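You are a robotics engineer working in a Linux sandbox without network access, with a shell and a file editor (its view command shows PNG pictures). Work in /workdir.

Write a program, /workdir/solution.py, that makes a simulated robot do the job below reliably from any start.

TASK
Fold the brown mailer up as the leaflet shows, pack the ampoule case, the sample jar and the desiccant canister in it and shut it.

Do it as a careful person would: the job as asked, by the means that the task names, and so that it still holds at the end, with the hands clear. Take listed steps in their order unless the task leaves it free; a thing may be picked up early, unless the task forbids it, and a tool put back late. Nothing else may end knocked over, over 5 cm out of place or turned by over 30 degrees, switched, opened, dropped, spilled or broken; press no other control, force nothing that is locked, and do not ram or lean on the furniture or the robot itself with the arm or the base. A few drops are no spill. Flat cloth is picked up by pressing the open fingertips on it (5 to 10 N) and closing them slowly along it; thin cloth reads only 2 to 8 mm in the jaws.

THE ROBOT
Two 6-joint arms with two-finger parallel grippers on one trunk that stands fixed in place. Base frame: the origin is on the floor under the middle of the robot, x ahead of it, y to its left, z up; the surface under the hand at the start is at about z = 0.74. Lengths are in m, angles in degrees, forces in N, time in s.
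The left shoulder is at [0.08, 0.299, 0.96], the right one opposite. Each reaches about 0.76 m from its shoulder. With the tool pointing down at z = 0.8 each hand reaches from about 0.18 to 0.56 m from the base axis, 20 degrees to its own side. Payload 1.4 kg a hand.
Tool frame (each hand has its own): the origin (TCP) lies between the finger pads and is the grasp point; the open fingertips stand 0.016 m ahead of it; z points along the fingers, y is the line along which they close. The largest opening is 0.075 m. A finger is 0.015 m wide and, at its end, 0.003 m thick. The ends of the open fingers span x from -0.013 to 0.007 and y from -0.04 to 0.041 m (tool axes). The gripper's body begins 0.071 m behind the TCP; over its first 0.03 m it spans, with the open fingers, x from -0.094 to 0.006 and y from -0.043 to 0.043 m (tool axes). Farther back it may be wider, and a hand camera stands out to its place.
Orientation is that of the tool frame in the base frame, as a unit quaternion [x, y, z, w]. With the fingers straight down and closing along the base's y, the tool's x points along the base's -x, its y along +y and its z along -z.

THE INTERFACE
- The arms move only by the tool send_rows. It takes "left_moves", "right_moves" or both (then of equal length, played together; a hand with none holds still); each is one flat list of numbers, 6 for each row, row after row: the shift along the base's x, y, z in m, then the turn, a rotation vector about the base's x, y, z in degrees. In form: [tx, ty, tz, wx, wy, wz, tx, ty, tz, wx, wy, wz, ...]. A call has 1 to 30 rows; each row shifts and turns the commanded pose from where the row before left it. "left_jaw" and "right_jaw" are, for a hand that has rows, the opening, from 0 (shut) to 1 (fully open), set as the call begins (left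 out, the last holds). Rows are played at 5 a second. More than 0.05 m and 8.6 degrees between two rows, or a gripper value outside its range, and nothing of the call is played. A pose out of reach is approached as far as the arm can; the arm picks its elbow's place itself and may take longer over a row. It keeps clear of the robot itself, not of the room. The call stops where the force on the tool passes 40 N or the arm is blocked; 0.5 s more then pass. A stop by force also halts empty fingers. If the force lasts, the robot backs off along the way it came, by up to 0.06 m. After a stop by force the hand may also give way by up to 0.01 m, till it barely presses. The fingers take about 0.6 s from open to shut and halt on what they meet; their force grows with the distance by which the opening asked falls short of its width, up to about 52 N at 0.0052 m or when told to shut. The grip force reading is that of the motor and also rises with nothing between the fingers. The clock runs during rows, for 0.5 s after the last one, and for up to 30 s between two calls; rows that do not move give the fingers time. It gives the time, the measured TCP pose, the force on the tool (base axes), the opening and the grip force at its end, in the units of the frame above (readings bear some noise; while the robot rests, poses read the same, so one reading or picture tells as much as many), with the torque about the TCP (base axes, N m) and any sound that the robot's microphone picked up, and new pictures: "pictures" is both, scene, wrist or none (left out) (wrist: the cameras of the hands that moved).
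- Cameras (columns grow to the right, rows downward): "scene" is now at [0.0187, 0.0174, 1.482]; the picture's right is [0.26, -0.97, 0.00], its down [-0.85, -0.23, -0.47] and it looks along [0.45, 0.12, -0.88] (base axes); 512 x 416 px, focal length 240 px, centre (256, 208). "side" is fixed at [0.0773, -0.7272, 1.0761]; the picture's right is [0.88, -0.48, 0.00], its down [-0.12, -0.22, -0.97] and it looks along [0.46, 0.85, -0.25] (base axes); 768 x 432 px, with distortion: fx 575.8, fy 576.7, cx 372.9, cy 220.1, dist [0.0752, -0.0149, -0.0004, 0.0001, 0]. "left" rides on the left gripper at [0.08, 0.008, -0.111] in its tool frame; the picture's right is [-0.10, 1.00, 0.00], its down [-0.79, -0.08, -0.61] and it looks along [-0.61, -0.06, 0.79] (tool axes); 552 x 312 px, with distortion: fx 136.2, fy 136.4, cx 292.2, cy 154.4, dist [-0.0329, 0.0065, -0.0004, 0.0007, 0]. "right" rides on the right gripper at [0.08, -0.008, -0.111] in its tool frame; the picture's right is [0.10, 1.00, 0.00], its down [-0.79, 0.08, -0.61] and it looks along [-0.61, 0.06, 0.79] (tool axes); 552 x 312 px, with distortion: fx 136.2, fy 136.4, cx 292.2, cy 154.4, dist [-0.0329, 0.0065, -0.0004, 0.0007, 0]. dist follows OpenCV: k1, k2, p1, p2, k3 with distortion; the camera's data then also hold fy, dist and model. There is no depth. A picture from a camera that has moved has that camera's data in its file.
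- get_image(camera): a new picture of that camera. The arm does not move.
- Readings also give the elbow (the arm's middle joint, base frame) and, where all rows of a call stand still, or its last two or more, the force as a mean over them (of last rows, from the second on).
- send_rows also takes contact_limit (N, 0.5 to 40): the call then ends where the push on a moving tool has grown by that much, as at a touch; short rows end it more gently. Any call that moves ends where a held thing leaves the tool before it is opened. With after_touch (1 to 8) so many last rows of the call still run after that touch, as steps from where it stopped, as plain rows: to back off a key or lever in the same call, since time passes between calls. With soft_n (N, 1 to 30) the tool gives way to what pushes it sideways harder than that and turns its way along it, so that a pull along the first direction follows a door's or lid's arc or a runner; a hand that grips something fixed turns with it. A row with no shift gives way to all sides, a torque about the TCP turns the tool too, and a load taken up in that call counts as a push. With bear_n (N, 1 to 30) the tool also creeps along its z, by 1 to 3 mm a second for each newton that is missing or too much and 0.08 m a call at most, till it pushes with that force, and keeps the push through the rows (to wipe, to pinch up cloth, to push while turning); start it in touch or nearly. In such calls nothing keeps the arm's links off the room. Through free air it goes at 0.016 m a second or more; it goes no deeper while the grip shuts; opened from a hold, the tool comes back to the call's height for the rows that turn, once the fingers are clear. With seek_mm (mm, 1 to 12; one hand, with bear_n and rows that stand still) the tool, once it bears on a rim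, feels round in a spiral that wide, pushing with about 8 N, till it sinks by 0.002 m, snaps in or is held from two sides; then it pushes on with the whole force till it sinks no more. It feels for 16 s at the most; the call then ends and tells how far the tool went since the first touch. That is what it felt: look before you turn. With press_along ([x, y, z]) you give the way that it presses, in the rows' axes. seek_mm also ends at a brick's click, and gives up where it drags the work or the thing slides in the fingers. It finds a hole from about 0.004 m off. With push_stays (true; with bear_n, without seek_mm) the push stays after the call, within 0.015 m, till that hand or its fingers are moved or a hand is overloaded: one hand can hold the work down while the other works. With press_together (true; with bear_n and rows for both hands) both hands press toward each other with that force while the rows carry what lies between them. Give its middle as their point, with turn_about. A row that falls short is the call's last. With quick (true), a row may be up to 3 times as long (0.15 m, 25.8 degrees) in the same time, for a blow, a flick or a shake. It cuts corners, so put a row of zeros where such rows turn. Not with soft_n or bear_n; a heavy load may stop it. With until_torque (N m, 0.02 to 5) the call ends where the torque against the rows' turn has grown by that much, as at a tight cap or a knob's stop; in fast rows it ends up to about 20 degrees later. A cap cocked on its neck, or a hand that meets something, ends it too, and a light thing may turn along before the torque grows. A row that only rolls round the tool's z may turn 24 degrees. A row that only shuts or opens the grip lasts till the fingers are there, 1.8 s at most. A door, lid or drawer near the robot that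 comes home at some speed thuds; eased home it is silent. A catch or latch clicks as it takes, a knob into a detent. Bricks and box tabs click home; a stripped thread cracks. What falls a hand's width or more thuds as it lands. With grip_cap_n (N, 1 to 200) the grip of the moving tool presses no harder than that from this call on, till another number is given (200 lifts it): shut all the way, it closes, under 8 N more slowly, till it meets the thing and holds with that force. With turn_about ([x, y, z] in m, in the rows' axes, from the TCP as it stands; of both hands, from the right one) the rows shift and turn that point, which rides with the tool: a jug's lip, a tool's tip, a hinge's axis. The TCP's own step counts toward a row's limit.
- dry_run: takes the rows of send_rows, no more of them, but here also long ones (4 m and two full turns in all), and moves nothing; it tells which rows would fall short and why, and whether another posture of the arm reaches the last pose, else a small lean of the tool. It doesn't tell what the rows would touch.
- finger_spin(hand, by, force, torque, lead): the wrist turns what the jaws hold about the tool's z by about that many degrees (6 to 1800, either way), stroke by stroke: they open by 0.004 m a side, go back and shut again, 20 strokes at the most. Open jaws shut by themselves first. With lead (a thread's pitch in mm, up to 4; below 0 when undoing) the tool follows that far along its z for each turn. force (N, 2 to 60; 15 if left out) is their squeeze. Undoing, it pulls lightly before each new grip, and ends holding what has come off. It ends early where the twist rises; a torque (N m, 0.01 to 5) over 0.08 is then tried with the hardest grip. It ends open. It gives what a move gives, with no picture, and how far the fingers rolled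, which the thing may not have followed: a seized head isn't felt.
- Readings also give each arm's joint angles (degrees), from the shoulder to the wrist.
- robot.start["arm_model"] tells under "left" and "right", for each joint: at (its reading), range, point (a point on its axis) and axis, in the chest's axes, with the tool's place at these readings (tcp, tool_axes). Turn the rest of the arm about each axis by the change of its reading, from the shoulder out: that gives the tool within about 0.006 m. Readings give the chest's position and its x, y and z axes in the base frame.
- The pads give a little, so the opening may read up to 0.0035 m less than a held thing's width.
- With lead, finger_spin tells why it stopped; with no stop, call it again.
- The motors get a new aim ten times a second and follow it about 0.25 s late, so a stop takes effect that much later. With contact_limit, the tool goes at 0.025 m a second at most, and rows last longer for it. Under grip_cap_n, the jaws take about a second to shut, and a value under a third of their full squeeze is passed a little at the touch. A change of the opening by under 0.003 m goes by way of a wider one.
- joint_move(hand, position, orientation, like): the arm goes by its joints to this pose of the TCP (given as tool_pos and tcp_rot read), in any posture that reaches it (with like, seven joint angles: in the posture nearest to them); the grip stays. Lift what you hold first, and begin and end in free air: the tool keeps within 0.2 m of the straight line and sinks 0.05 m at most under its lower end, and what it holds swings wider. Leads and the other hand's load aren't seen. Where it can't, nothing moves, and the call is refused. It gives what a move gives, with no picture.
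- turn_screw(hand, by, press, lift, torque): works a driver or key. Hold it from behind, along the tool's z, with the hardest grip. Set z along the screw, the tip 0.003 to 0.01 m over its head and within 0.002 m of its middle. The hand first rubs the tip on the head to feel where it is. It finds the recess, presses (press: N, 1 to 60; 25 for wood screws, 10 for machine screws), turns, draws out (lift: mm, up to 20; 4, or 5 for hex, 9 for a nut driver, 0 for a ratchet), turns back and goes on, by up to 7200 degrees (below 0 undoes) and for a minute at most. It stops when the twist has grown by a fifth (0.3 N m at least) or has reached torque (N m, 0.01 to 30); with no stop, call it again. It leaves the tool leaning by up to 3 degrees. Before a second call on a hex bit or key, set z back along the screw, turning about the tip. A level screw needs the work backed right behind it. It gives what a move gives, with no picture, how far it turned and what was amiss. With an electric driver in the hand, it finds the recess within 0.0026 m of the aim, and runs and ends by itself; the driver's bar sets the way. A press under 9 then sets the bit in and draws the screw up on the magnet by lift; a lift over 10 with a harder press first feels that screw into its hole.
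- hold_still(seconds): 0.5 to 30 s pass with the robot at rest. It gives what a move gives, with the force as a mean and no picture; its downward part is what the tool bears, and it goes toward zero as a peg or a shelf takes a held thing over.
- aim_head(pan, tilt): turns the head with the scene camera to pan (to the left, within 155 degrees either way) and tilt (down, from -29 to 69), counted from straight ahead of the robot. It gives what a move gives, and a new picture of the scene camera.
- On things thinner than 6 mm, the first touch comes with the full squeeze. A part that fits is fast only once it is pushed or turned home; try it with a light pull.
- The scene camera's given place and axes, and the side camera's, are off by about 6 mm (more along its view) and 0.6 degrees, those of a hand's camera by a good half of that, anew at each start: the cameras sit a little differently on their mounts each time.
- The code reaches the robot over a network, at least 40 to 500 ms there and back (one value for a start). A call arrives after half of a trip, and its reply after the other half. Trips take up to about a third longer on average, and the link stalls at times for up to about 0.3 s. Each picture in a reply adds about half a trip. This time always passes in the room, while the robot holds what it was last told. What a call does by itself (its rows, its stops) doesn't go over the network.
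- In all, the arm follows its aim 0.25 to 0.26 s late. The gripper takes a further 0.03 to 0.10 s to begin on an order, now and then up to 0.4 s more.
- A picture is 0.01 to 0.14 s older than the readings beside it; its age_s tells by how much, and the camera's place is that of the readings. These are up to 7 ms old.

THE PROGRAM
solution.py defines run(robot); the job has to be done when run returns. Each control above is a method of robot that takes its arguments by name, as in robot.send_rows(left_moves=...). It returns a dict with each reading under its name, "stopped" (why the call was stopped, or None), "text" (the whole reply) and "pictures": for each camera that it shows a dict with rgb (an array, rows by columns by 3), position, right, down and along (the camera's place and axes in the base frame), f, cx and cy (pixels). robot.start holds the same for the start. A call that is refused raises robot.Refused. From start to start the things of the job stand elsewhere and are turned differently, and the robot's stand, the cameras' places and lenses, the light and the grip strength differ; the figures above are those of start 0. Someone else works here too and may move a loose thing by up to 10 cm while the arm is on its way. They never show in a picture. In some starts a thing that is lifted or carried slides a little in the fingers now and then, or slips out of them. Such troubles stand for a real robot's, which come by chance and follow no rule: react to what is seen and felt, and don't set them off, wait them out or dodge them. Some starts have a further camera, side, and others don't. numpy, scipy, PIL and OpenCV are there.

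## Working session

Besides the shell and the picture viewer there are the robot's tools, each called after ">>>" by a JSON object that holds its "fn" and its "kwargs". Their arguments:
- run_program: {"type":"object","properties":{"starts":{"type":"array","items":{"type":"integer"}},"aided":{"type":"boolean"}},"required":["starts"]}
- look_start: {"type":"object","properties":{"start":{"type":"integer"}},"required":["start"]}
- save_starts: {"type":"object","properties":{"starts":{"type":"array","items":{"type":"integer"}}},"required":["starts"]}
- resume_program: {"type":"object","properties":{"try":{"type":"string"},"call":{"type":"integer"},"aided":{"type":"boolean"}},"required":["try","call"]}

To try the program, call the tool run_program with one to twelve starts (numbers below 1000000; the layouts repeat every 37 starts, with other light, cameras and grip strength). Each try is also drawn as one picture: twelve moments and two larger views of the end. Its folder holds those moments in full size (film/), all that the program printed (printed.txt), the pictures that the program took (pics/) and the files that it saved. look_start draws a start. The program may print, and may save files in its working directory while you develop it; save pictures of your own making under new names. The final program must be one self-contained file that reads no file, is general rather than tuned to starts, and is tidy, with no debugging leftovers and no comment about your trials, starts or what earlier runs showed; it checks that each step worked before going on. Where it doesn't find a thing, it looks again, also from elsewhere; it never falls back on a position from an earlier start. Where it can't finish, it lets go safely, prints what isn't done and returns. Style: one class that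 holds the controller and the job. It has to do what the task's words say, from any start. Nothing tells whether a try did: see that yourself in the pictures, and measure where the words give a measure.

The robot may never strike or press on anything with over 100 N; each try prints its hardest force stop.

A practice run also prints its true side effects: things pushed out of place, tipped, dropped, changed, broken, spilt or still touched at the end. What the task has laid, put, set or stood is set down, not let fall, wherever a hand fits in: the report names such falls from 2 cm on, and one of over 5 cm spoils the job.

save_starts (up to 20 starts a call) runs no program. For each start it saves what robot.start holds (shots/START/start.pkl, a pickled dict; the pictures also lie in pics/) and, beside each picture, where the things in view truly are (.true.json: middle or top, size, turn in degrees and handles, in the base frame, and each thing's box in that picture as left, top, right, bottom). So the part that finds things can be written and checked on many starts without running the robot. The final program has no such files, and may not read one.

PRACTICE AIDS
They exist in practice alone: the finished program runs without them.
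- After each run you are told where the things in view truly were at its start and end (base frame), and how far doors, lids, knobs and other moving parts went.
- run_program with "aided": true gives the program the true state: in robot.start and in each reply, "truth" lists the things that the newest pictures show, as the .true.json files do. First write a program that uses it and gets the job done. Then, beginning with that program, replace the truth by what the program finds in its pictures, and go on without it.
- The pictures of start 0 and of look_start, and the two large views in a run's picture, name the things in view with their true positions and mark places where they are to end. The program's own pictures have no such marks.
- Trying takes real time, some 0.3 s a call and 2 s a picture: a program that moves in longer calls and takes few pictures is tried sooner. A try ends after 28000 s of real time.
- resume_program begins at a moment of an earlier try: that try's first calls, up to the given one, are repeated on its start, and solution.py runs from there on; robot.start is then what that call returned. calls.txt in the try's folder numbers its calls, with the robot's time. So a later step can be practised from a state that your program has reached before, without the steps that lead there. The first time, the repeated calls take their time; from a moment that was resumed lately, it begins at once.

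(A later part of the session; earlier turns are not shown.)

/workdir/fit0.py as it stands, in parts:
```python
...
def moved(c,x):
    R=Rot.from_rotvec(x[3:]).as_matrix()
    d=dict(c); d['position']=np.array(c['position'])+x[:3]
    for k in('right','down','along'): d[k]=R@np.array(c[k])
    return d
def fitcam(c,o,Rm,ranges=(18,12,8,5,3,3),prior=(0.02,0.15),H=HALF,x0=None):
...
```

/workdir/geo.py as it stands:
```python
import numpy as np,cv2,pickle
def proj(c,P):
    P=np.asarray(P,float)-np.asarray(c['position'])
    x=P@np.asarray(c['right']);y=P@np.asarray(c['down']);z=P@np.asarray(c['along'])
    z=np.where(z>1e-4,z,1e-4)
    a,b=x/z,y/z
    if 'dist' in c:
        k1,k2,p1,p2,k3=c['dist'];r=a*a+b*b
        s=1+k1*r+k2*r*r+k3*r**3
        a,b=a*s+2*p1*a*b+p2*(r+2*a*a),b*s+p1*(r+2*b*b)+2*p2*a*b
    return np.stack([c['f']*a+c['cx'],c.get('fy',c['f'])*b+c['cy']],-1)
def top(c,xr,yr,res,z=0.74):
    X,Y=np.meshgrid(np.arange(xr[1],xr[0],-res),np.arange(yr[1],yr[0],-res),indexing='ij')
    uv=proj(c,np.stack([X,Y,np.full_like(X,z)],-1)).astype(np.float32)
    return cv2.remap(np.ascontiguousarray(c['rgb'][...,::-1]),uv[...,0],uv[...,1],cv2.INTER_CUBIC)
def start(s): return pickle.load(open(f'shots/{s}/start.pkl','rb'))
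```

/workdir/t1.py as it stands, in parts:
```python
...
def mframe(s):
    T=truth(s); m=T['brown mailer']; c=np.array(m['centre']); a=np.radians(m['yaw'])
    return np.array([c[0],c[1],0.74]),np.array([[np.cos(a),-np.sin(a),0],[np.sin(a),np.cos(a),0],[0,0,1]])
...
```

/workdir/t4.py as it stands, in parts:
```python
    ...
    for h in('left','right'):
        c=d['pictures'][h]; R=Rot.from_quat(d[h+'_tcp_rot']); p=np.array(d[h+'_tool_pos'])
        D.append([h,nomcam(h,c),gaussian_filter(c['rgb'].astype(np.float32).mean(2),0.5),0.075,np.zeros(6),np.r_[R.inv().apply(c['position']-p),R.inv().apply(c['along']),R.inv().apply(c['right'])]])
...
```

```bash
cd /workdir; cat > lab.py <<'E'
import numpy as np, pickle, cv2
from scipy.spatial.transform import Rotation as Rot, Slerp
from scipy.ndimage import map_coordinates,gaussian_filter
from scipy.optimize import least_squares
from geo import proj
from fit0 import moved,fitcam
np.set_printoptions(precision=1,suppress=True,linewidth=200)
H=('left','right')
TIP=np.array([0.001,-0.0007,0.016])
FZ=np.array([12,6,0,-6,-12,-20,-28,-36,-44])/1e3
FT=np.array([3.22,4.19,5.25,6.31,7.55,10.74,14.08,17.43,20.77])/1e3
FX=np.array([-7.28,-12.69,-17.86,-21.71,-25.56,-30.65,-35.86,-41.87,-47.39])/1e3
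def nomcam(h,c):
    sg=1 if h=='left' else -1
    al=np.array([-0.6085,-0.0605*sg,0.7912]); ri=np.array([-0.099*sg,0.995,0]); al/=np.linalg.norm(al); ri-=al*(ri@al); ri/=np.linalg.norm(ri)
    d={k:v for k,v in c.items() if k!='rgb'}; d.update(position=np.array([0.08,0.008*sg,-0.111]),right=ri,along=al,down=np.cross(al,ri)); return d
def mount(h,c,g=0.075):
    P=[];N=[];m=len(FZ)
    for sg in(1,-1):
        P+=[[0.006,sg*(g/2+t),z] for t,z in zip(FT,FZ)]+[[x,sg*g/2,z] for x,z in zip(FX,FZ)]+[[0.005,sg*(g/2+0.0008),0.016]]
        N+=[[0,sg,0]]*m+[[0,-sg,0]]*m+[[0,0,0]]
    P=np.array(P)+[0,-0.00072,0];N=np.array(N); lum=gaussian_filter(c['rgb'].astype(np.float32).mean(2),0.5); c=nomcam(h,c); x=np.zeros(6)
    for rg in(7,5,4,3,2,2):
        cc=moved(c,x); uv=proj(cc,P); n=np.zeros_like(uv)
        for o in(0,2*m+1):
            for a in(o,o+m):
                t=uv[a+m-1]-uv[a]; t=np.array([t[1],-t[0]])/np.linalg.norm(t)
                n[a:a+m]=t*np.sign((proj(cc,P[a]+0.001*N[a])-uv[a])@t)
            t=uv[o+2*m]-(uv[o+1]+uv[o+m+1])/2; n[o+2*m]=t/np.linalg.norm(t)
        ts=np.arange(-rg-1.5,rg+1.51,0.25); Q=uv[:,None]+ts[None,:,None]*n[:,None]
        pr=map_coordinates(lum,[Q[...,1],Q[...,0]],order=1); G=pr[:,12:]-pr[:,:-12]
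        k=G.argmax(1); gm=G.max(1); w=np.clip(G-0.6*gm[:,None],0,None)*(abs(np.arange(G.shape[1])-k[:,None])<8)
        t=(w*ts[6:-6]).sum(1)/(w.sum(1)+1e-9); tgt=uv+t[:,None]*n
        W=(gm>15)*np.where(N[:,1]==0,2,1)/0.2
        f=lambda x:np.r_[((proj(moved(c,x),P)-tgt)*n).sum(1)*W,x[:3]/0.0026,x[3:]/0.004]
        x=least_squares(f,x,loss='soft_l1',f_scale=2,x_scale=[.001]*3+[.01]*3).x
    return moved(c,x)
def T(p,R):
    M=np.eye(4); M[:3,:3]=R.as_matrix() if isinstance(R,Rot) else R; M[:3,3]=p; return M
def camT(c):
    return T(c['position'],Rot.from_matrix(np.array([c['right'],c['down'],c['along']]).T))
inv=np.linalg.inv
def frame(z,fwd):
    z=np.array(z,float); z/=np.linalg.norm(z); x=-np.array(fwd,float); x-=z*(x@z); x/=np.linalg.norm(x)
    return np.array([x,np.cross(z,x),z]).T
def ori(head,pitch=0,lean=0):
    """head: direction the camera faces; pitch>0: tip points forward; lean>0: tip points to the left of forward"""
    return (Rot.from_euler('z',head,degrees=True)*Rot.from_euler('x',lean,degrees=True)*Rot.from_euler('y',-pitch,degrees=True)*Rot.from_quat([0,1,0,0])).as_matrix()
SHORT={'left':'L','right':'R','front':'f','back':'b','ear':'e','wall':'w','inner':'i','outer':'o','top':'t','lid':'lid','wing':'wing','tuck':'tuck','flap':''}
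class Lab:
    def __init__(s,robot,state=None):
        s.r=robot; s.last=robot.start; s.log=[]; s.f=open('out.txt','w'); s.shots=[]; s.n=0
        s.cmd={h:s.read(h) for h in H}; s.err={h:np.eye(4) for h in H}
        if state: s.__dict__.update(pickle.load(open(state,'rb')))
        else: s.mount={h:mount(h,robot.start['pictures'][h]) for h in H}
        s.sync()
    def save(s,name):
        pickle.dump(dict(cmd=s.cmd,err=s.err,mount=s.mount,n=s.n),open(name,'wb')); s.say('saved',name,'call',s.n)
    def say(s,*a): print(*a,file=s.f,flush=True)
    def sync(s):
        for t in s.last.get('truth',[]):
            if t['name']=='brown mailer':
                s.M=T([t['centre'][0],t['centre'][1],0.74],Rot.from_euler('z',t['yaw'],degrees=True))
    def truth(s):
        o=[]
        for t in s.last.get('truth',[]):
            if t['name']=='brown mailer': o.insert(0,'M%s %g/%g'%(t['centre'],t['yaw'],t['tilt']))
            elif 'now' in t and t['name'].startswith('brown') and abs(t['now'])>0.9: o.append(''.join(SHORT[w] for w in t['name'].split()[2:])+'=%.0f'%t['now'])
        return ' '.join(o[:1]+sorted(o[1:]))
    def read(s,h): return T(s.last[h+'_tool_pos'],Rot.from_quat(s.last[h+'_tcp_rot']))
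    def tip(s,h):
        """true tip pose in mailer frame"""
        return inv(s.M)@s.err[h]@s.read(h)@T(TIP,np.eye(3))
    def call(s,name,**kw):
        r=getattr(s.r,name)(**kw); s.n+=1
        s.log.append((name,kw,{h:s.cmd[h].copy() for h in H},r))
        if 'time' in r: s.last=r
        return r
    def rows(s,a,goals,step,rstep):
        out=[]
        for b in goals:
            ta,tb=a@T(TIP,np.eye(3)),b@T(TIP,np.eye(3))
            w=Rot.from_matrix(b[:3,:3]@a[:3,:3].T).as_rotvec()
            n=max(1,int(np.ceil(max(np.linalg.norm(tb[:3,3]-ta[:3,3])/step,np.degrees(np.linalg.norm(w))/rstep))))
            for i in range(1,n+1):
                R=Rot.from_rotvec(w*i/n).as_matrix()@a[:3,:3]
                out.append(T(ta[:3,3]+(tb[:3,3]-ta[:3,3])*i/n-R@TIP,R))
            a=b
        return out
    def play(s,paths,jaw={},pad=1,tag='',**kw):
        n=max(len(p) for p in paths.values())+pad
        paths={h:p+[p[-1]]*(n-len(p)) for h,p in paths.items()}
        for i in range(0,n,30):
            a={}
            for h,p in paths.items():
                m=[]
                for b in p[i:i+30]:
                    c=s.cmd[h]; m+=list(b[:3,3]-c[:3,3])+list(Rot.from_matrix(b[:3,:3]@c[:3,:3].T).as_rotvec(degrees=True)); s.cmd[h]=b
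                a[h+'_moves']=[float(v) for v in m]
                if h in jaw: a[h+'_jaw']=jaw[h]
            k=dict(kw)
            if i+30<n: k.pop('pictures',0)
            r=s.call('send_rows',**a,**k)
            if r['stopped']:
                s.say('  STOP',r['stopped'])
                for h in paths: s.cmd[h]=s.read(h)
                break
        snd=[l for l in r['text'].split('\n') if 'sound' in l or 'short' in l or 'heard' in l]
        if tag is not None:
          for h in paths: s.say(s.n,tag,h[0].upper(),'tip',s.tip(h)[:3,3]*1e3,'lag',s.M[:3,:3].T@(s.read(h)-s.cmd[h])[:3,3]*1e3,'F',s.M[:3,:3].T@r[h+'_force'],'g%.1f'%(r[h+'_finger_gap']*1e3),s.truth(),*snd)
        return r
    def goal(s,h,p,R):
        return inv(s.err[h])@s.M@T(np.array(p)/1e3,R)@T(-TIP,np.eye(3))
    def go(s,h,pts,step=30,rstep=7,jaw=None,**kw):
        """pts: list of (tip mm in mailer frame, R in mailer frame)"""
        return s.play({h:s.rows(s.cmd[h],[s.goal(h,*q) for q in pts],step/1e3,rstep)},{} if jaw is None else {h:jaw},**kw)
    def world(s,h,p,R,**kw):
        return s.play({h:s.rows(s.cmd[h],[T(p,R)],0.04,7)},**kw)
    def wristcam(s,h,pic):
        C=s.err[h]@s.read(h)@camT(s.mount[h]); c=dict(pic); c.update(position=C[:3,3],right=C[:3,0],down=C[:3,1],along=C[:3,2]); return c
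    def calib(s,h):
        pic=s.last['pictures'].get(h) or s.call('get_image',camera=h)['pictures'][h]
        c=s.wristcam(h,pic); x,n,m,_=fitcam(c,s.M[:3,3],s.M[:3,:3])
        s.err[h]=camT(moved(c,x))@inv(camT(s.mount[h]))@inv(s.read(h))
        s.say('calib',h,n,round(m,2),(s.err[h]@s.read(h)@np.r_[TIP,1]-s.read(h)@np.r_[TIP,1])[:3]*1e3,Rot.from_matrix(s.err[h][:3,:3]).as_rotvec(degrees=True))
    def snap(s,cam='side',at=(0,0,30),half=(130,90)):
        c=s.call('get_image',camera=cam)['pictures'][cam]; im=np.ascontiguousarray(c['rgb'][...,::-1])
        if cam in H: im=cv2.resize(im[:250,110:470],(520,360),interpolation=cv2.INTER_CUBIC)
        else:
            u,v=proj(c,(s.M@np.r_[np.array(at)/1e3,1])[:3]); im=cv2.resize(cv2.getRectSubPix(im,(2*half[0],2*half[1]),(float(u),float(v))),(520,360),interpolation=cv2.INTER_CUBIC)
        cv2.putText(im,str(s.n),(4,18),0,0.6,(0,0,255),2); s.shots.append(im)
    def done(s):
        pickle.dump(s.log,open('log.pkl','wb'))
        if s.shots:
            S=s.shots+[s.shots[0]*0]*(-len(s.shots)%3)
            cv2.imwrite('/workdir/v/last.png',np.vstack([np.hstack(S[i:i+3]) for i in range(0,len(S),3)]))
        s.f.close(); open('/workdir/v/last.txt','w').write(open('out.txt').read())
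E
cat > solution.py <<'E'
import sys; sys.path.insert(0,'/workdir')
import traceback
from lab import Lab
import exp
def run(robot):
    L=Lab(robot,exp.STATE)
    try: exp.main(L)
    except Exception: L.say(traceback.format_exc())
    L.done()
E
cat > exp.py <<'E'
from lab import *
STATE=None
def main(L):
    L.world('right',[0.28,-0.25,0.95],ori(20),tag=None)
    Rl=ori(45,15)
    L.go('left',[((0,0,60),Rl)],jaw=0,pictures='wrist'); L.calib('left')
    for z in (15,5,0,-5,-10): L.go('left',[((0,0,z),Rl)],step=10,tag='press%d'%z)
    Rr=ori(90,0,45)
    L.go('right',[((225,0,60),Rr)],jaw=0)
    L.go('right',[((225,0,20),Rr)],step=10,pictures='wrist'); L.calib('right')
    for z in (5,0,-4,-8): L.go('right',[((225,0,z),Rr)],step=5,tag='down%d'%z)
    L.snap(at=(150,0,30))
    for u in (215,210,205,200,195,185): L.go('right',[((u,0,-6),Rr)],step=3,tag='in%d'%u)
    L.snap(at=(150,0,30)); L.snap('right')
    L.save('/workdir/s1.pkl')
    for u,z in ((185,10),(178,25),(165,40)):
        L.go('right',[((u,0,z),Rr)],step=3,tag='up')
    L.snap(at=(150,0,30))
E
```

```text
(no output)
```

>>> {"fn": "run_program", "kwargs": {"starts": [8], "aided": true}}

```text
start 8: the program ran to its end; ended at 36 s after 26 calls; force stops 0; side effects: sample box is still touched; picture: runs/004_start8/film.png
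truly, at the start (base frame, m): brown mailer middle [0.404, 0.01, 0.741], turned -84.0 degrees; ampoule case middle [0.386, -0.299, 0.749], turned 162.0 degrees; brown mailer inside top [0.408, 0.01, 0.743], turned -84.0 degrees; sample jar middle [0.398, 0.397, 0.752], turned 176.0 degrees; desiccant canister middle [0.517, 0.222, 0.748], turned 168.0 degrees; brown mailer front wall middle [0.321, 0.001, 0.741], turned to 0.0 degrees (shut 90.0, open 0.0); brown mailer right front ear middle [0.334, -0.112, 0.741], turned to -0.0 degrees (shut 90.0, open 0.0); brown mailer right outer wall middle [0.416, -0.112, 0.741], turned to -0.0 degrees (shut 90.0, open 0.0); brown mailer left front ear middle [0.311, 0.115, 0.741], turned to -0.0 degrees (shut 90.0, open 0.0); brown mailer right wall top middle [0.419, -0.144, 0.741], turned to 0.0 degrees (shut 90.0, open 0.0); brown mailer left inner wall middle [0.385, 0.195, 0.741], turned to 0.0 degrees (shut 90.0, open 0.0); brown mailer left wall top middle [0.388, 0.164, 0.741], turned to 0.0 degrees (shut 90.0, open 0.0); brown mailer left outer wall middle [0.391, 0.132, 0.741], turned to -0.0 degrees (shut 90.0, open 0.0); brown mailer right inner wall middle [0.422, -0.176, 0.741], turned to 0.0 degrees (shut 90.0, open 0.0); brown mailer back wall middle [0.486, 0.018, 0.741], turned to -0.0 degrees (shut 90.0, open 0.0); brown mailer right back ear middle [0.496, -0.095, 0.741], turned to 0.0 degrees (shut 90.0, open 0.0)
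truly, at the end (base frame, m): brown mailer middle [0.404, 0.017, 0.741], turned -85.0 degrees; ampoule case middle [0.386, -0.299, 0.749], turned 162.0 degrees; brown mailer inside top [0.408, 0.017, 0.743], turned -85.0 degrees; sample jar middle [0.398, 0.397, 0.752], turned 176.0 degrees; desiccant canister middle [0.517, 0.222, 0.748], turned 168.0 degrees; brown mailer right inner wall middle [0.421, -0.169, 0.742], turned to -0.1 degrees (shut 90.0, open 0.0); brown mailer right wall top middle [0.418, -0.137, 0.742], turned to -0.1 degrees (shut 90.0, open 0.0); brown mailer right outer wall middle [0.415, -0.105, 0.742], turned to 0.1 degrees (shut 90.0, open 0.0); brown mailer back wall middle [0.487, 0.025, 0.741], turned to 0.0 degrees (shut 90.0, open 0.0); brown mailer front wall middle [0.322, 0.009, 0.742], turned to 0.1 degrees (shut 90.0, open 0.0); brown mailer right back ear middle [0.496, -0.089, 0.742], turned to 0.0 degrees (shut 90.0, open 0.0); brown mailer right front ear middle [0.333, -0.104, 0.742], turned to 0.0 degrees (shut 90.0, open 0.0); brown mailer left outer wall middle [0.393, 0.139, 0.742], turned to 0.0 degrees (shut 90.0, open 0.0); brown mailer left back ear middle [0.475, 0.138, 0.742], turned to 0.0 degrees (shut 90.0, open 0.0); brown mailer left front ear middle [0.312, 0.123, 0.742], turned to 0.0 degrees (shut 90.0, open 0.0); brown mailer left wall top middle [0.39, 0.171, 0.742], turned to -0.0 degrees (shut 90.0, open 0.0)
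truly, parts that move: brown mailer front wall turns from 90 (shut) to 0 (open) degrees: 0 at the start, 0 to 0.1 on the way, 0.1 at the end; brown mailer right front ear turns from 90 (shut) to 0 (open) degrees: -0 at the start, -0 to -0 on the way, 0 at the end; brown mailer right outer wall turns from 90 (shut) to 0 (open) degrees: -0 at the start, -0 to 0.1 on the way, 0.1 at the end; brown mailer left front ear turns from 90 (shut) to 0 (open) degrees: -0 at the start, -0 to -0 on the way, 0 at the end; brown mailer right wall top turns from 90 (shut) to 0 (open) degrees: 0 at the start, -0.1 to 0 on the way, -0.1 at the end; brown mailer left inner wall turns from 90 (shut) to 0 (open) degrees: 0 at the start, 0 to 0 on the way, 0 at the end; brown mailer left wall top turns from 90 (shut) to 0 (open) degrees: 0 at the start, 0 to 0 on the way, -0 at the end; brown mailer left outer wall turns from 90 (shut) to 0 (open) degrees: -0 at the start, -0 to -0 on the way, 0 at the end
```

```bash
cd /workdir; cat v/last.txt
```

```text
2  L tip [-4.1  0.3 62.7] lag [-4.   0.4  2.7] F [-3.8 -2.1  0.8] g0.0 M[0.404, 0.01, 0.741] -84/0
calib left 235 0.23 [-0.3  2.3 -0.5] [-1.3  0.4  3.6]
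3 press15 L tip [ 0.6  2.6 22.7] lag [0.7 2.3 7.7] F [0.5 0.5 1.9] g0.0 M[0.404, 0.01, 0.741] -84/0
4 press5 L tip [ 0.6  2.5 10.5] lag [0.7 2.4 5.5] F [-4.3 -3.6  0.3] g0.0 M[0.404, 0.01, 0.741] -84/0
5 press0 L tip [0.3 1.6 5.9] lag [0.4 1.6 5.9] F [-2.8 -3.1  1. ] g0.0 M[0.404, 0.01, 0.741] -84/0
6 press-5 L tip [0.5 2.1 5. ] lag [ 0.7  1.9 10. ] F [-2.1 -1.6  3.6] g0.0 M[0.404, 0.01, 0.741] -84/0
7 press-10 L tip [0.6 1.9 4.8] lag [ 0.9  1.7 14.8] F [-1.1 -1.   5.3] g0.0 M[0.404, 0.01, 0.741] -84/0
8  R tip [225.4  -1.5  61.5] lag [ 0.2 -1.5  1.6] F [-3. -5.  1.] g0.0 M[0.404, 0.01, 0.741] -84/0
9  R tip [225.1   1.3  24.1] lag [-0.1  1.3  4.2] F [-0.9 -1.2  1.5] g0.0 M[0.404, 0.01, 0.741] -84/0
calib right 259 0.17 [1.9 1.  2.2] [-0.3  0.2 -0.5]
10 down5 R tip [224.8   2.2   9.7] lag [-0.3  2.2  4.8] F [-0.5  0.5  0.9] g0.0 M[0.404, 0.01, 0.741] -84/0
11 down0 R tip [224.5   1.5   3.9] lag [-0.6  1.5  4. ] F [-1.  -1.6  2.1] g0.0 M[0.404, 0.01, 0.741] -84/0
12 down-4 R tip [225.    1.8   2.1] lag [-0.1  1.7  6.2] F [-0.4 -1.8  3.2] g0.0 M[0.404, 0.01, 0.741] -84/0
13 down-8 R tip [224.9   2.1   1.8] lag [-0.1  2.   9.9] F [0.9 0.2 3.1] g0.0 M[0.404, 0.01, 0.741] -84/0
15 in215 R tip [221.9   2.8   1.9] lag [6.8 2.7 7.9] F [4.1 2.2 2.8] g0.0 M[0.404, 0.01, 0.741] -84/0
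16 in210 R tip [220.9   3.1   1.8] lag [10.8  3.   7.8] F [6.5 2.3 3.3] g0.0 M[0.404, 0.01, 0.741] -84/0
17 in205 R tip [219.5   3.5   1.8] lag [14.5  3.3  7.8] F [7.3 2.5 3.7] g0.0 M[0.404, 0.01, 0.741] -84/0
18 in200 R tip [216.2   4.5   1.6] lag [16.1  4.2  7.7] F [7.3 2.1 5.1] g0.0 M[0.404, 0.01, 0.741] -84/0
19 in195 R tip [212.9   5.7   1.8] lag [17.7  5.3  8. ] F [7.8 2.8 4.5] g0.0 M[0.404, 0.01, 0.741] -84/0
20 in185 R tip [211.6   5.9   1.8] lag [26.2  5.5  8. ] F [13.9  2.   6.7] g0.0 M[0.404, 0.01, 0.741] -84/0
saved /workdir/s1.pkl call 22
23 up R tip [210.2   5.6   3. ] lag [24.4  5.3 -6.5] F [9.2 3.4 1.3] g0.0 M[0.404, 0.011, 0.741] -84/0
24 up R tip [181.3  -0.1  16.4] lag [ 3.   0.  -8.4] F [ 0.4  3.6 -2. ] g0.0 M[0.404, 0.017, 0.741] -85/0
25 up R tip [169.3  -0.1  32.3] lag [ 4.1  0.  -7.6] F [ 0.7  2.5 -1.3] g0.0 M[0.404, 0.017, 0.741] -85/0
```

View /workdir/v/last.png

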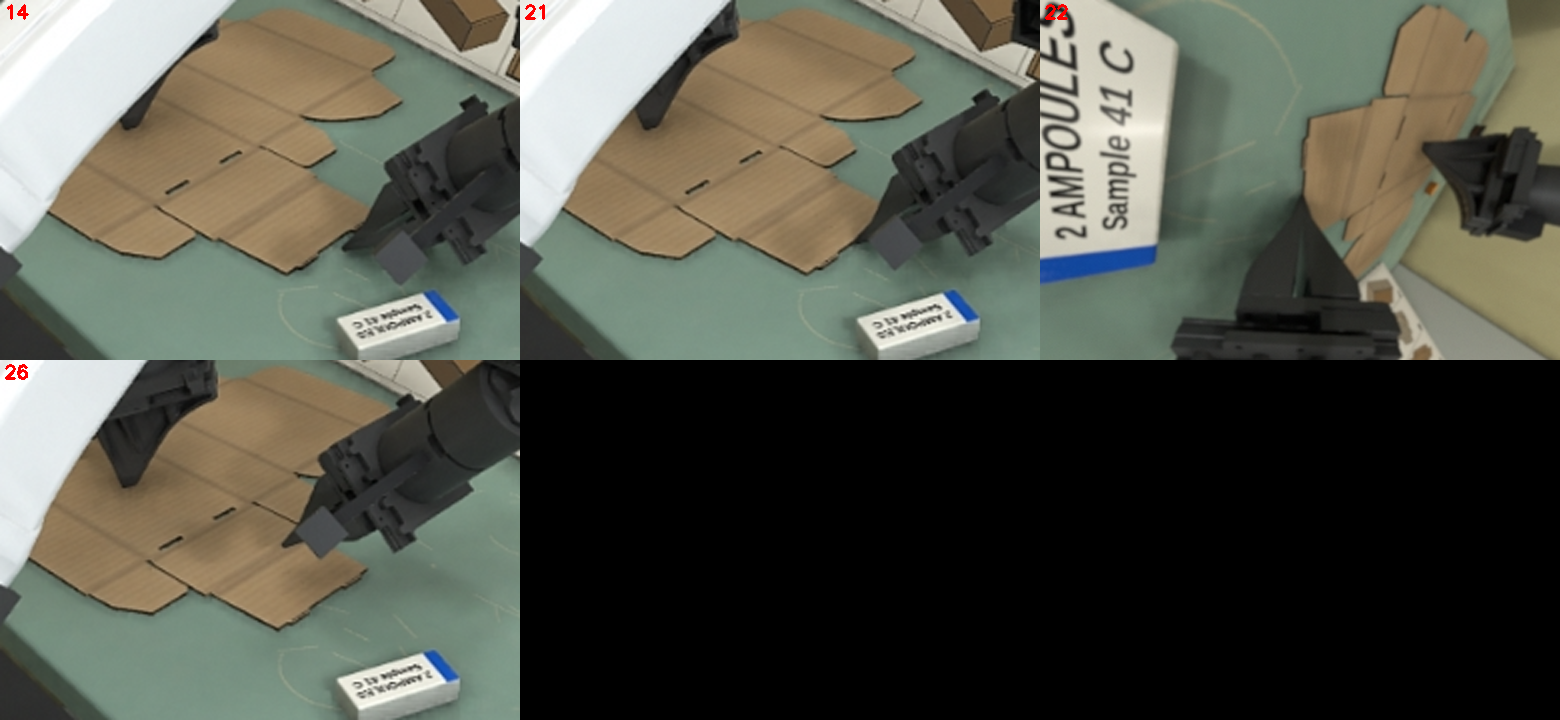

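```bash
cd /workdir; cat > exp.py <<'E'
from lab import *
STATE=None
def main(L):
    L.world('right',[0.28,-0.25,0.95],ori(20),tag=None)
    Rl=ori(45,15)
    L.go('left',[((0,0,60),Rl)],jaw=0,pictures='wrist',tag=None); L.calib('left')
    L.go('left',[((40,0,15),Rl),((40,0,-22),Rl)],step=10,tag='press')
    L.save('/workdir/s1.pkl')
    for lean,gap,pre in ((0,0,10),(15,0,10),(15,10,10),(30,10,10),(45,10,10),(60,10,10)):
        L.say('--- lean',lean,'gap',gap,'pre',pre)
        Rr=ori(90,0,lean); L.sync()
        o=np.array([-np.cos(np.radians(lean)),0,np.sin(np.radians(lean))])*gap/2
        L.go('right',[((230,0,40),Rr),((222+o[0],0,20),Rr)],jaw=gap/75,pictures='wrist',tag=None); L.calib('right')
        if gap and 0: pass
        z0=o[2]; u0=o[0]
        L.go('right',[((221+u0,0,z0-5),Rr)],step=5,tag='down')
        L.go('right',[((215+u0-pre,0,z0-4),Rr)],step=3,tag='in')
        L.go('right',[((215+u0-pre,0,z0+12),Rr)],step=3,tag='up')
        L.go('right',[((213+u0-pre,0,z0+22),Rr)],step=3,tag='up')
        L.snap(at=(170,0,20),half=(65,45))
        L.go('right',[((235,0,z0+22),Rr)],step=5,tag='off')
E
```

```text
(no output)
```

>>> {"fn": "run_program", "kwargs": {"starts": [8], "aided": true}}

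```text
start 8: the program ran to its end; ended at 80 s after 45 calls; force stops 0; side effects: sample box is still touched; picture: runs/005_start8/film.png
truly, at the start (base frame, m): brown mailer middle [0.404, 0.01, 0.741], turned -84.0 degrees; ampoule case middle [0.386, -0.299, 0.749], turned 162.0 degrees; brown mailer inside top [0.408, 0.01, 0.743], turned -84.0 degrees; sample jar middle [0.398, 0.397, 0.752], turned 176.0 degrees; desiccant canister middle [0.517, 0.222, 0.748], turned 168.0 degrees; brown mailer front wall middle [0.321, 0.001, 0.741], turned to 0.0 degrees (shut 90.0, open 0.0); brown mailer right front ear middle [0.334, -0.112, 0.741], turned to -0.0 degrees (shut 90.0, open 0.0); brown mailer right outer wall middle [0.416, -0.112, 0.741], turned to -0.0 degrees (shut 90.0, open 0.0); brown mailer left front ear middle [0.311, 0.115, 0.741], turned to -0.0 degrees (shut 90.0, open 0.0); brown mailer right wall top middle [0.419, -0.144, 0.741], turned to 0.0 degrees (shut 90.0, open 0.0); brown mailer left inner wall middle [0.385, 0.195, 0.741], turned to 0.0 degrees (shut 90.0, open 0.0); brown mailer left wall top middle [0.388, 0.164, 0.741], turned to 0.0 degrees (shut 90.0, open 0.0); brown mailer left outer wall middle [0.391, 0.132, 0.741], turned to -0.0 degrees (shut 90.0, open 0.0); brown mailer right inner wall middle [0.422, -0.176, 0.741], turned to 0.0 degrees (shut 90.0, open 0.0); brown mailer back wall middle [0.486, 0.018, 0.741], turned to -0.0 degrees (shut 90.0, open 0.0); brown mailer right back ear middle [0.496, -0.095, 0.741], turned to 0.0 degrees (shut 90.0, open 0.0)
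truly, at the end (base frame, m): brown mailer middle [0.404, 0.009, 0.741], turned -84.0 degrees; ampoule case middle [0.386, -0.299, 0.749], turned 162.0 degrees; brown mailer inside top [0.408, 0.009, 0.743], turned -84.0 degrees; sample jar middle [0.398, 0.397, 0.752], turned 176.0 degrees; desiccant canister middle [0.517, 0.222, 0.748], turned 168.0 degrees; brown mailer right inner wall middle [0.423, -0.177, 0.743], turned to 1.0 degrees (shut 90.0, open 0.0); brown mailer front wall middle [0.322, 0.001, 0.741], turned to 0.0 degrees (shut 90.0, open 0.0); brown mailer right outer wall middle [0.416, -0.113, 0.741], turned to 0.0 degrees (shut 90.0, open 0.0); brown mailer back wall middle [0.487, 0.017, 0.741], turned to 0.0 degrees (shut 90.0, open 0.0); brown mailer right wall top middle [0.42, -0.145, 0.742], turned to 0.9 degrees (shut 90.0, open 0.0); brown mailer right front ear middle [0.334, -0.112, 0.742], turned to 0.0 degrees (shut 90.0, open 0.0); brown mailer right back ear middle [0.497, -0.096, 0.741], turned to 0.0 degrees (shut 90.0, open 0.0); brown mailer left outer wall middle [0.392, 0.131, 0.741], turned to 0.0 degrees (shut 90.0, open 0.0); brown mailer left front ear middle [0.312, 0.114, 0.742], turned to 0.0 degrees (shut 90.0, open 0.0); brown mailer left back ear middle [0.474, 0.13, 0.742], turned to 0.0 degrees (shut 90.0, open 0.0); brown mailer lid middle [0.568, 0.025, 0.742], turned to -0.0 degrees (shut 90.0, open 0.0)
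truly, parts that move: brown mailer front wall turns from 90 (shut) to 0 (open) degrees: 0 at the start, 0 to 0 on the way, 0 at the end; brown mailer right front ear turns from 90 (shut) to 0 (open) degrees: -0 at the start, -0 to -0 on the way, 0 at the end; brown mailer right outer wall turns from 90 (shut) to 0 (open) degrees: -0 at the start, -0 to 6.1 on the way, 0 at the end; brown mailer left front ear turns from 90 (shut) to 0 (open) degrees: -0 at the start, -0 to -0 on the way, 0 at the end; brown mailer right wall top turns from 90 (shut) to 0 (open) degrees: 0 at the start, 0 to 3.1 on the way, 0.9 at the end; brown mailer left inner wall turns from 90 (shut) to 0 (open) degrees: 0 at the start, 0 to 0 on the way, 0 at the end; brown mailer left wall top turns from 90 (shut) to 0 (open) degrees: 0 at the start, 0 to 0 on the way, 0 at the end; brown mailer left outer wall turns from 90 (shut) to 0 (open) degrees: -0 at the start, -0 to -0 on the way, 0 at the end
```

```bash
cd /workdir; cat v/last.txt
```

```text
calib left 237 0.22 [-0.5  2.1 -0.6] [-1.3  0.4  3.6]
3 press L tip [39.   0.3  5.2] lag [-0.5  0.2 27.3] F [-3.6 -2.8 11. ] g0.0 M[0.404, 0.01, 0.741] -84/0
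saved /workdir/s1.pkl call 3
--- lean 0 gap 0 pre 10
calib right 159 0.27 [0.8 0.2 2.5] [-0.8 -0.3 -1.2]
5 down R tip [221.6   4.1   1.6] lag [0.6 3.9 6.6] F [0.2 1.  2.1] g0.0 M[0.404, 0.01, 0.741] -84/0
6 in R tip [220.    4.    1.8] lag [14.5  4.   5.5] F [ 2.9 -1.   2. ] g0.0 M[0.404, 0.009, 0.741] -84/0
7 up R tip [214.6   2.2   4.4] lag [ 9.   2.2 -7.8] F [ 1.9  0.3 -1.8] g0.0 M[0.404, 0.009, 0.741] -84/0
8 up R tip [213.6   2.   14.1] lag [ 9.9  2.  -8.1] F [ 2.6  0.8 -1.3] g0.0 M[0.404, 0.009, 0.741] -84/0 Riw=2 Row=3 Rwt=2
10 off R tip [234.7   0.4  17.2] lag [-0.6  0.4 -4.8] F [-0.7  2.7 -1.1] g0.0 M[0.404, 0.009, 0.741] -84/0 Riw=1 Rwt=1
--- lean 15 gap 0 pre 10
calib right 263 0.23 [ 1.4 -1.5  1.1] [-0.2 -0.2 -0.9]
12 down R tip [221.7   4.    2.1] lag [0.7 3.8 7. ] F [ 0.4 -1.2  1.4] g0.0 M[0.404, 0.009, 0.741] -84/0 Riw=1 Rwt=1
13 in R tip [214.7   3.4   0.4] lag [9.6 3.4 4.4] F [3.5 1.5 4.1] g0.0 M[0.404, 0.009, 0.741] -84/0 Riw=1 Rwt=1
14 up R tip [214.7   2.6   5.3] lag [ 9.3  2.6 -6.7] F [ 3.1  4.2 -1.8] g0.0 M[0.404, 0.009, 0.741] -84/0 Riw=1 Row=2 Rwt=1
15 up R tip [213.9   2.3  13.8] lag [10.4  2.3 -8.1] F [ 3.   0.2 -2.4] g0.0 M[0.404, 0.009, 0.741] -84/0 Riw=2 Row=5 Rwt=3
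17 off R tip [235.8  -4.4  16.9] lag [ 0.6 -4.2 -5.1] F [ 0.2 -1.3 -0.4] g0.0 M[0.404, 0.009, 0.741] -84/0 Riw=1 Rwt=1
--- lean 15 gap 10 pre 10
calib right 254 0.18 [ 1.  -1.1  1.2] [-0.3 -0.1 -0.9]
19 down R tip [219.4   4.4   3.2] lag [3.  4.2 6.9] F [1.  0.9 1.2] g10.1 M[0.404, 0.009, 0.741] -84/0
20 in R tip [207.8   3.3   2.2] lag [7.4 3.2 4.9] F [2.2 0.9 1.5] g10.2 M[0.404, 0.009, 0.741] -84/0
21 up R tip [207.8   2.1   6.1] lag [ 7.2  2.  -7.2] F [ 2.1  2.4 -2.1] g10.1 M[0.404, 0.009, 0.741] -84/0 Row=1
22 up R tip [201.7  -5.2  14.2] lag [ 3.3 -4.9 -9.1] F [ 0.7 -0.2 -2.1] g10.0 M[0.404, 0.009, 0.741] -84/0
24 off R tip [236.5  -4.9  17.5] lag [ 1.3 -4.7 -5.8] F [-1.6 -0.8 -0.9] g10.0 M[0.404, 0.009, 0.741] -84/0
--- lean 30 gap 10 pre 10
calib right 250 0.2 [ 1.1 -1.7  1. ] [-0.1  0.1 -0.9]
26 down R tip [219.8   3.4   3.3] lag [3.  3.2 5.9] F [ 0.2 -1.9  3.1] g9.9 M[0.404, 0.009, 0.741] -84/0
27 in R tip [208.8   4.4   3.4] lag [7.8 4.3 5. ] F [3.8 3.4 3.6] g10.1 M[0.404, 0.009, 0.741] -84/0
28 up R tip [208.6   3.1   8.3] lag [ 7.7  3.1 -6.1] F [ 2.2  3.7 -1.7] g10.1 M[0.404, 0.009, 0.741] -84/0 Row=2
29 up R tip [207.6   3.   17.5] lag [ 8.6  3.  -6.9] F [ 2.5  2.7 -1.8] g10.3 M[0.404, 0.009, 0.741] -84/0 Riw=2 Row=5 Rwt=3
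31 off R tip [234.2  -1.   24.5] lag [-1.  -1.   0.1] F [-1.  -2.6  0.4] g10.3 M[0.404, 0.009, 0.741] -84/0 Riw=1
--- lean 45 gap 10 pre 10
calib right 238 0.19 [ 2.  -2.1  1. ] [-0.2  0.2 -0.7]
33 down R tip [220.9   3.6   5.2] lag [3.2 3.5 6.8] F [2.6 2.5 1.9] g10.2 M[0.404, 0.009, 0.741] -84/0 Riw=1
34 in R tip [212.4   5.1   5.1] lag [10.7  4.9  5.8] F [5.  3.9 2. ] g10.3 M[0.404, 0.009, 0.741] -84/0 Riw=1
35 up R tip [208.2   1.5   9.4] lag [ 6.5  1.5 -5.9] F [ 2.5  3.6 -2.8] g10.4 M[0.404, 0.009, 0.741] -84/0 Riw=1 Row=3 Rwt=1
36 up R tip [205.7   1.   18.9] lag [ 6.   1.  -6.4] F [ 2.7  3.5 -1.8] g10.4 M[0.404, 0.009, 0.741] -84/0 Riw=3 Row=6 Rwt=3
38 off R tip [234.5  -0.3  29.6] lag [-0.6 -0.4  4.1] F [-2.  -3.1  1.1] g10.3 M[0.404, 0.009, 0.741] -84/0
--- lean 60 gap 10 pre 10
calib right 219 0.16 [ 2.1 -1.7  0.2] [ 0.   0.4 -0.4]
40 down R tip [221.9   1.    5.7] lag [3.2 1.  6.6] F [2.8 1.7 2.3] g10.2 M[0.404, 0.009, 0.741] -84/0
41 in R tip [211.6   2.8   6.2] lag [9.  2.6 5.9] F [ 6.   5.  -1.5] g10.2 M[0.404, 0.009, 0.741] -84/0
42 up R tip [211.3   2.5  10. ] lag [ 8.7  2.3 -6.1] F [ 5.6  4.7 -1.6] g10.2 M[0.404, 0.009, 0.741] -84/0 Row=2
43 up R tip [210.3   2.6  19.4] lag [ 9.6  2.4 -6.7] F [ 5.6  3.4 -2.3] g10.2 M[0.404, 0.009, 0.741] -84/0 Riw=3 Row=4 Rwt=3
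45 off R tip [232.4   1.7  32.3] lag [-2.6  1.5  6. ] F [-3.3 -4.3  1.5] g9.9 M[0.404, 0.009, 0.741] -84/0 Riw=1
```

View /workdir/v/last.png

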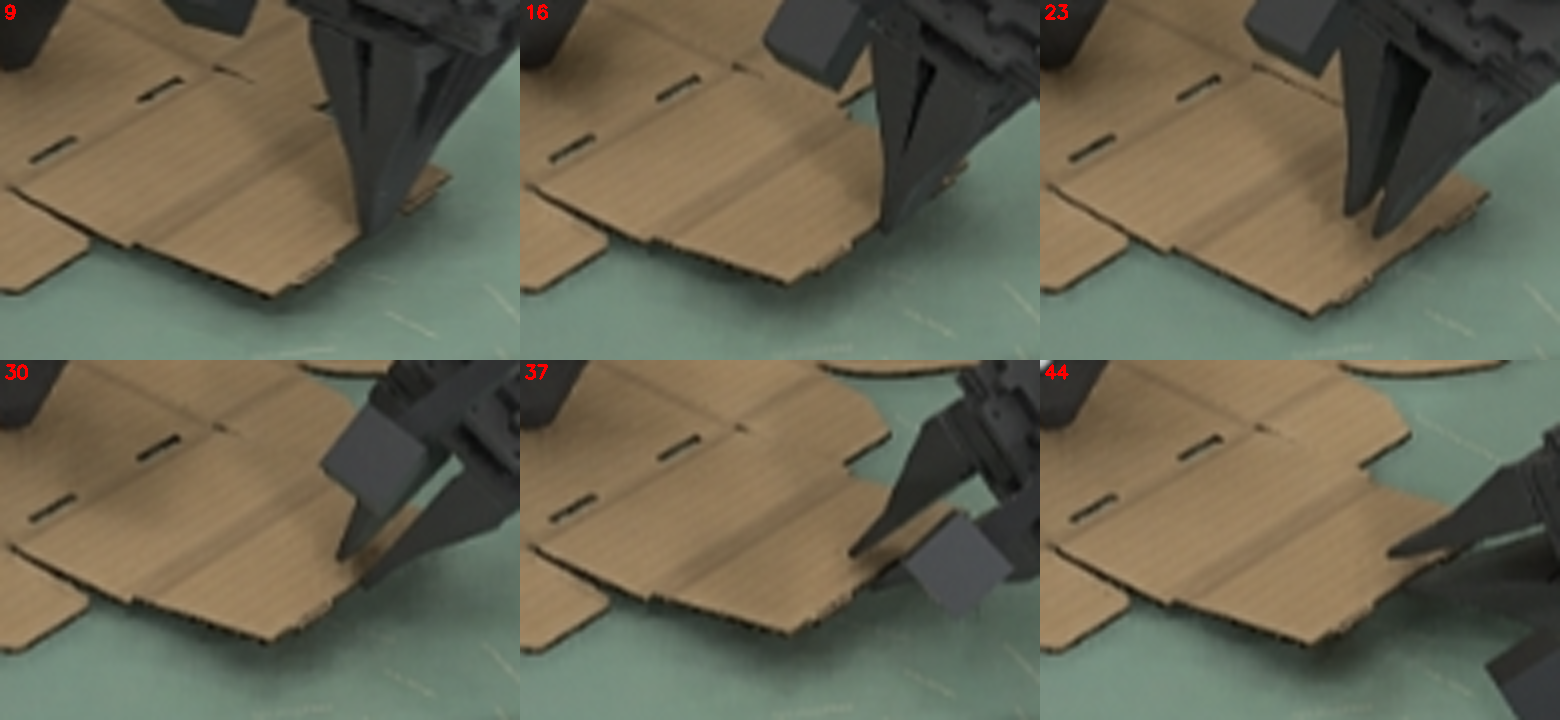

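```bash
cd /workdir; cat > exp.py <<'E'
from lab import *
STATE='/workdir/s1.pkl'
def pol(a,r,t=4):
    a=np.radians(a); return (-54-r*np.cos(a)-t*np.sin(a), 1.5+r*np.sin(a)-t*np.cos(a))
def main(L):
    Rl=ori(45,15)
    L.go('left',[((40,0,20),Rl),((-60,40,20),Rl),((-60,40,-22),Rl)],step=15,tag='press')
    Rr=ori(180,0,-25)
    L.go('right',[((50,-122,50),Rr),((50,-122,20),Rr)],jaw=0,pictures='wrist',tag=None); L.calib('right')
    L.go('right',[((50,-120,-5),Rr),((50,-100,-4),Rr)],step=4,tag='in')
    L.go('right',[((50,-100,14),Rr),((50,-96,32),Rr)],step=4,tag='up')
    for a in (60,90,110,130,150,170):
        path=[((50,*pol(b,42)),Rr) for b in range(a-30,a+1,10)]
        L.go('right',path,step=8,tag='fold%d'%a)
        if a in(90,130,170): L.snap(at=(30,-40,30),half=(91,63))
        L.go('right',[((50,*pol(b,42)),Rr) for b in range(a-10,max(a-90,25),-10)],step=8,tag='back')
        if a in(90,130,170): L.snap(at=(30,-40,30),half=(91,63))
    L.call('hold_still',seconds=5); L.say(L.truth())
    L.save('/workdir/s2.pkl')
E
```

```text
(no output)
```

>>> {"fn": "resume_program", "kwargs": {"try": "005_start8", "call": 3, "aided": true}}

```text
start 8: the program ran to its end; ended at 57 s after 23 calls; force stops 0; side effects: sample box is still touched; picture: runs/006_start8/film.png
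truly, at the start (base frame, m): brown mailer middle [0.404, 0.01, 0.741], turned -84.0 degrees; ampoule case middle [0.386, -0.299, 0.749], turned 162.0 degrees; brown mailer inside top [0.408, 0.01, 0.743], turned -84.0 degrees; sample jar middle [0.398, 0.397, 0.752], turned 176.0 degrees; desiccant canister middle [0.517, 0.222, 0.748], turned 168.0 degrees; brown mailer front wall middle [0.321, 0.001, 0.741], turned to 0.0 degrees (shut 90.0, open 0.0); brown mailer right front ear middle [0.334, -0.112, 0.741], turned to -0.0 degrees (shut 90.0, open 0.0); brown mailer right outer wall middle [0.416, -0.112, 0.741], turned to -0.0 degrees (shut 90.0, open 0.0); brown mailer left front ear middle [0.311, 0.115, 0.741], turned to -0.0 degrees (shut 90.0, open 0.0); brown mailer right wall top middle [0.419, -0.144, 0.741], turned to 0.0 degrees (shut 90.0, open 0.0); brown mailer left inner wall middle [0.385, 0.195, 0.741], turned to 0.0 degrees (shut 90.0, open 0.0); brown mailer left wall top middle [0.388, 0.164, 0.741], turned to 0.0 degrees (shut 90.0, open 0.0); brown mailer left outer wall middle [0.391, 0.132, 0.741], turned to -0.0 degrees (shut 90.0, open 0.0); brown mailer right inner wall middle [0.422, -0.176, 0.741], turned to 0.0 degrees (shut 90.0, open 0.0); brown mailer back wall middle [0.486, 0.018, 0.741], turned to -0.0 degrees (shut 90.0, open 0.0); brown mailer right back ear middle [0.496, -0.095, 0.741], turned to 0.0 degrees (shut 90.0, open 0.0)
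truly, at the end (base frame, m): brown mailer middle [0.407, 0.008, 0.741], turned -83.0 degrees; ampoule case middle [0.386, -0.299, 0.749], turned 162.0 degrees; brown mailer inside top [0.411, 0.009, 0.743], turned -83.0 degrees; sample jar middle [0.398, 0.397, 0.752], turned 176.0 degrees; desiccant canister middle [0.517, 0.222, 0.748], turned 168.0 degrees; brown mailer left back ear middle [0.474, 0.131, 0.742], turned to 0.0 degrees (shut 90.0, open 0.0); brown mailer back wall middle [0.489, 0.018, 0.741], turned to 0.0 degrees (shut 90.0, open 0.0); brown mailer front wall middle [0.324, -0.002, 0.742], turned to -0.0 degrees (shut 90.0, open 0.0); brown mailer left outer wall middle [0.392, 0.13, 0.742], turned to 0.0 degrees (shut 90.0, open 0.0); brown mailer right front ear middle [0.339, -0.114, 0.742], turned to 0.0 degrees (shut 90.0, open 0.0); brown mailer left wall top middle [0.388, 0.162, 0.742], turned to -0.0 degrees (shut 90.0, open 0.0); brown mailer right outer wall middle [0.421, -0.113, 0.742], turned to 0.0 degrees (shut 90.0, open 0.0); brown mailer left lid wing middle [0.558, 0.131, 0.741], turned to 0.0 degrees (shut 90.0, open 0.0); brown mailer lid middle [0.57, 0.028, 0.742], turned to -0.0 degrees (shut 90.0, open 0.0); brown mailer left inner wall middle [0.384, 0.194, 0.742], turned to -0.0 degrees (shut 90.0, open 0.0); brown mailer left front ear middle [0.312, 0.111, 0.742], turned to 0.0 degrees (shut 90.0, open 0.0)
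truly, parts that move: brown mailer front wall turns from 90 (shut) to 0 (open) degrees: 0 at the start, -0.1 to 0 on the way, -0 at the end; brown mailer right front ear turns from 90 (shut) to 0 (open) degrees: -0 at the start, -0 to -0 on the way, 0 at the end; brown mailer right outer wall turns from 90 (shut) to 0 (open) degrees: -0 at the start, -0 to -0 on the way, 0 at the end; brown mailer left front ear turns from 90 (shut) to 0 (open) degrees: -0 at the start, -0 to -0 on the way, 0 at the end; brown mailer right wall top turns from 90 (shut) to 0 (open) degrees: 0 at the start, 0 to 0 on the way, -0 at the end; brown mailer left inner wall turns from 90 (shut) to 0 (open) degrees: 0 at the start, 0 to 0 on the way, -0 at the end; brown mailer left wall top turns from 90 (shut) to 0 (open) degrees: 0 at the start, 0 to 0 on the way, -0 at the end; brown mailer left outer wall turns from 90 (shut) to 0 (open) degrees: -0 at the start, -0 to -0 on the way, 0 at the end
```

```bash
cd /workdir; cat v/last.txt
```

```text
4 press L tip [-55.9  44.2   1.7] lag [ 4.7  3.4 23.5] F [-1.1 -1.6  8.3] g0.0 M[0.404, 0.01, 0.741] -84/0
calib right 199 0.18 [ 2.2 -5.1 -1.6] [-0.5 -0.7 -0.9]
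6 in R tip [  53.9 -110.4    0.5] lag [  3.9 -10.    4.7] F [ 1.6 -6.   6.5] g0.0 M[0.404, 0.009, 0.742] -84/0
7 up R tip [  52.6 -100.1   25.3] lag [ 2.5 -4.  -6.6] F [-0.8 -0.5 -2.2] g0.0 M[0.406, 0.008, 0.741] -83/0
8 fold60 R tip [ 53.1 -81.3  31. ] lag [ 3.  -2.8 -4.8] F [-0.  -0.1 -2.1] g0.0 M[0.406, 0.008, 0.741] -83/0
9 back R tip [ 46.9 -88.7  24.9] lag [-2.9  3.6  5.9] F [0.  1.3 1.1] g0.0 M[0.406, 0.008, 0.741] -83/0
10 fold90 R tip [ 51.1 -58.3  42.8] lag [ 1.  -0.4 -0.7] F [ 1.  -1.1  0.4] g0.0 M[0.406, 0.008, 0.741] -83/0
12 back R tip [ 46.6 -90.5  23.9] lag [-3.2  1.9  4.9] F [-0.6  1.   1.2] g0.0 M[0.406, 0.008, 0.741] -83/0
14 fold110 R tip [ 48.7 -43.9  45.8] lag [-1.1 -0.7  3.4] F [ 1.7 -2.6  0.3] g0.0 M[0.406, 0.008, 0.741] -83/0
15 back R tip [ 46.4 -90.2  23.8] lag [-3.3  2.2  4.8] F [0.9 0.7 1.5] g0.0 M[0.406, 0.008, 0.741] -83/0
16 fold130 R tip [ 50.  -31.8  38.9] lag [-0.  -1.8  2.6] F [ 1.6 -2.9  0.2] g0.0 M[0.406, 0.008, 0.741] -83/0
18 back R tip [ 49.4 -83.   29. ] lag [-0.6  1.2 -2. ] F [-1.6  1.9 -0.5] g0.0 M[0.406, 0.008, 0.741] -83/0
20 fold150 R tip [ 51.7 -21.9  29.5] lag [ 1.7 -2.2  3.5] F [ 1.7 -3.1  1.8] g0.0 M[0.406, 0.008, 0.741] -83/0
21 back R tip [ 50.1 -71.8  34.7] lag [-0.   0.6 -4.8] F [-1.5  3.  -1.5] g0.0 M[0.406, 0.008, 0.741] -83/0
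22 fold170 R tip [ 51.5 -20.4  23.5] lag [ 1.6 -6.9 10.8] F [ 2.5 -2.2  1.1] g0.0 M[0.406, 0.008, 0.741] -83/0 right hand out of reach, approached as far as the arm can: row 10 (row 10: the arm would meet the other arm; short by 0.007 m and 0.0 degrees)
24 back R tip [ 49.5 -61.   46.3] lag [-0.3 -2.8  3. ] F [-2.4  2.5 -1.5] g0.0 M[0.406, 0.008, 0.741] -83/0
M[0.407, 0.008, 0.741] -83/0
saved /workdir/s2.pkl call 26
```

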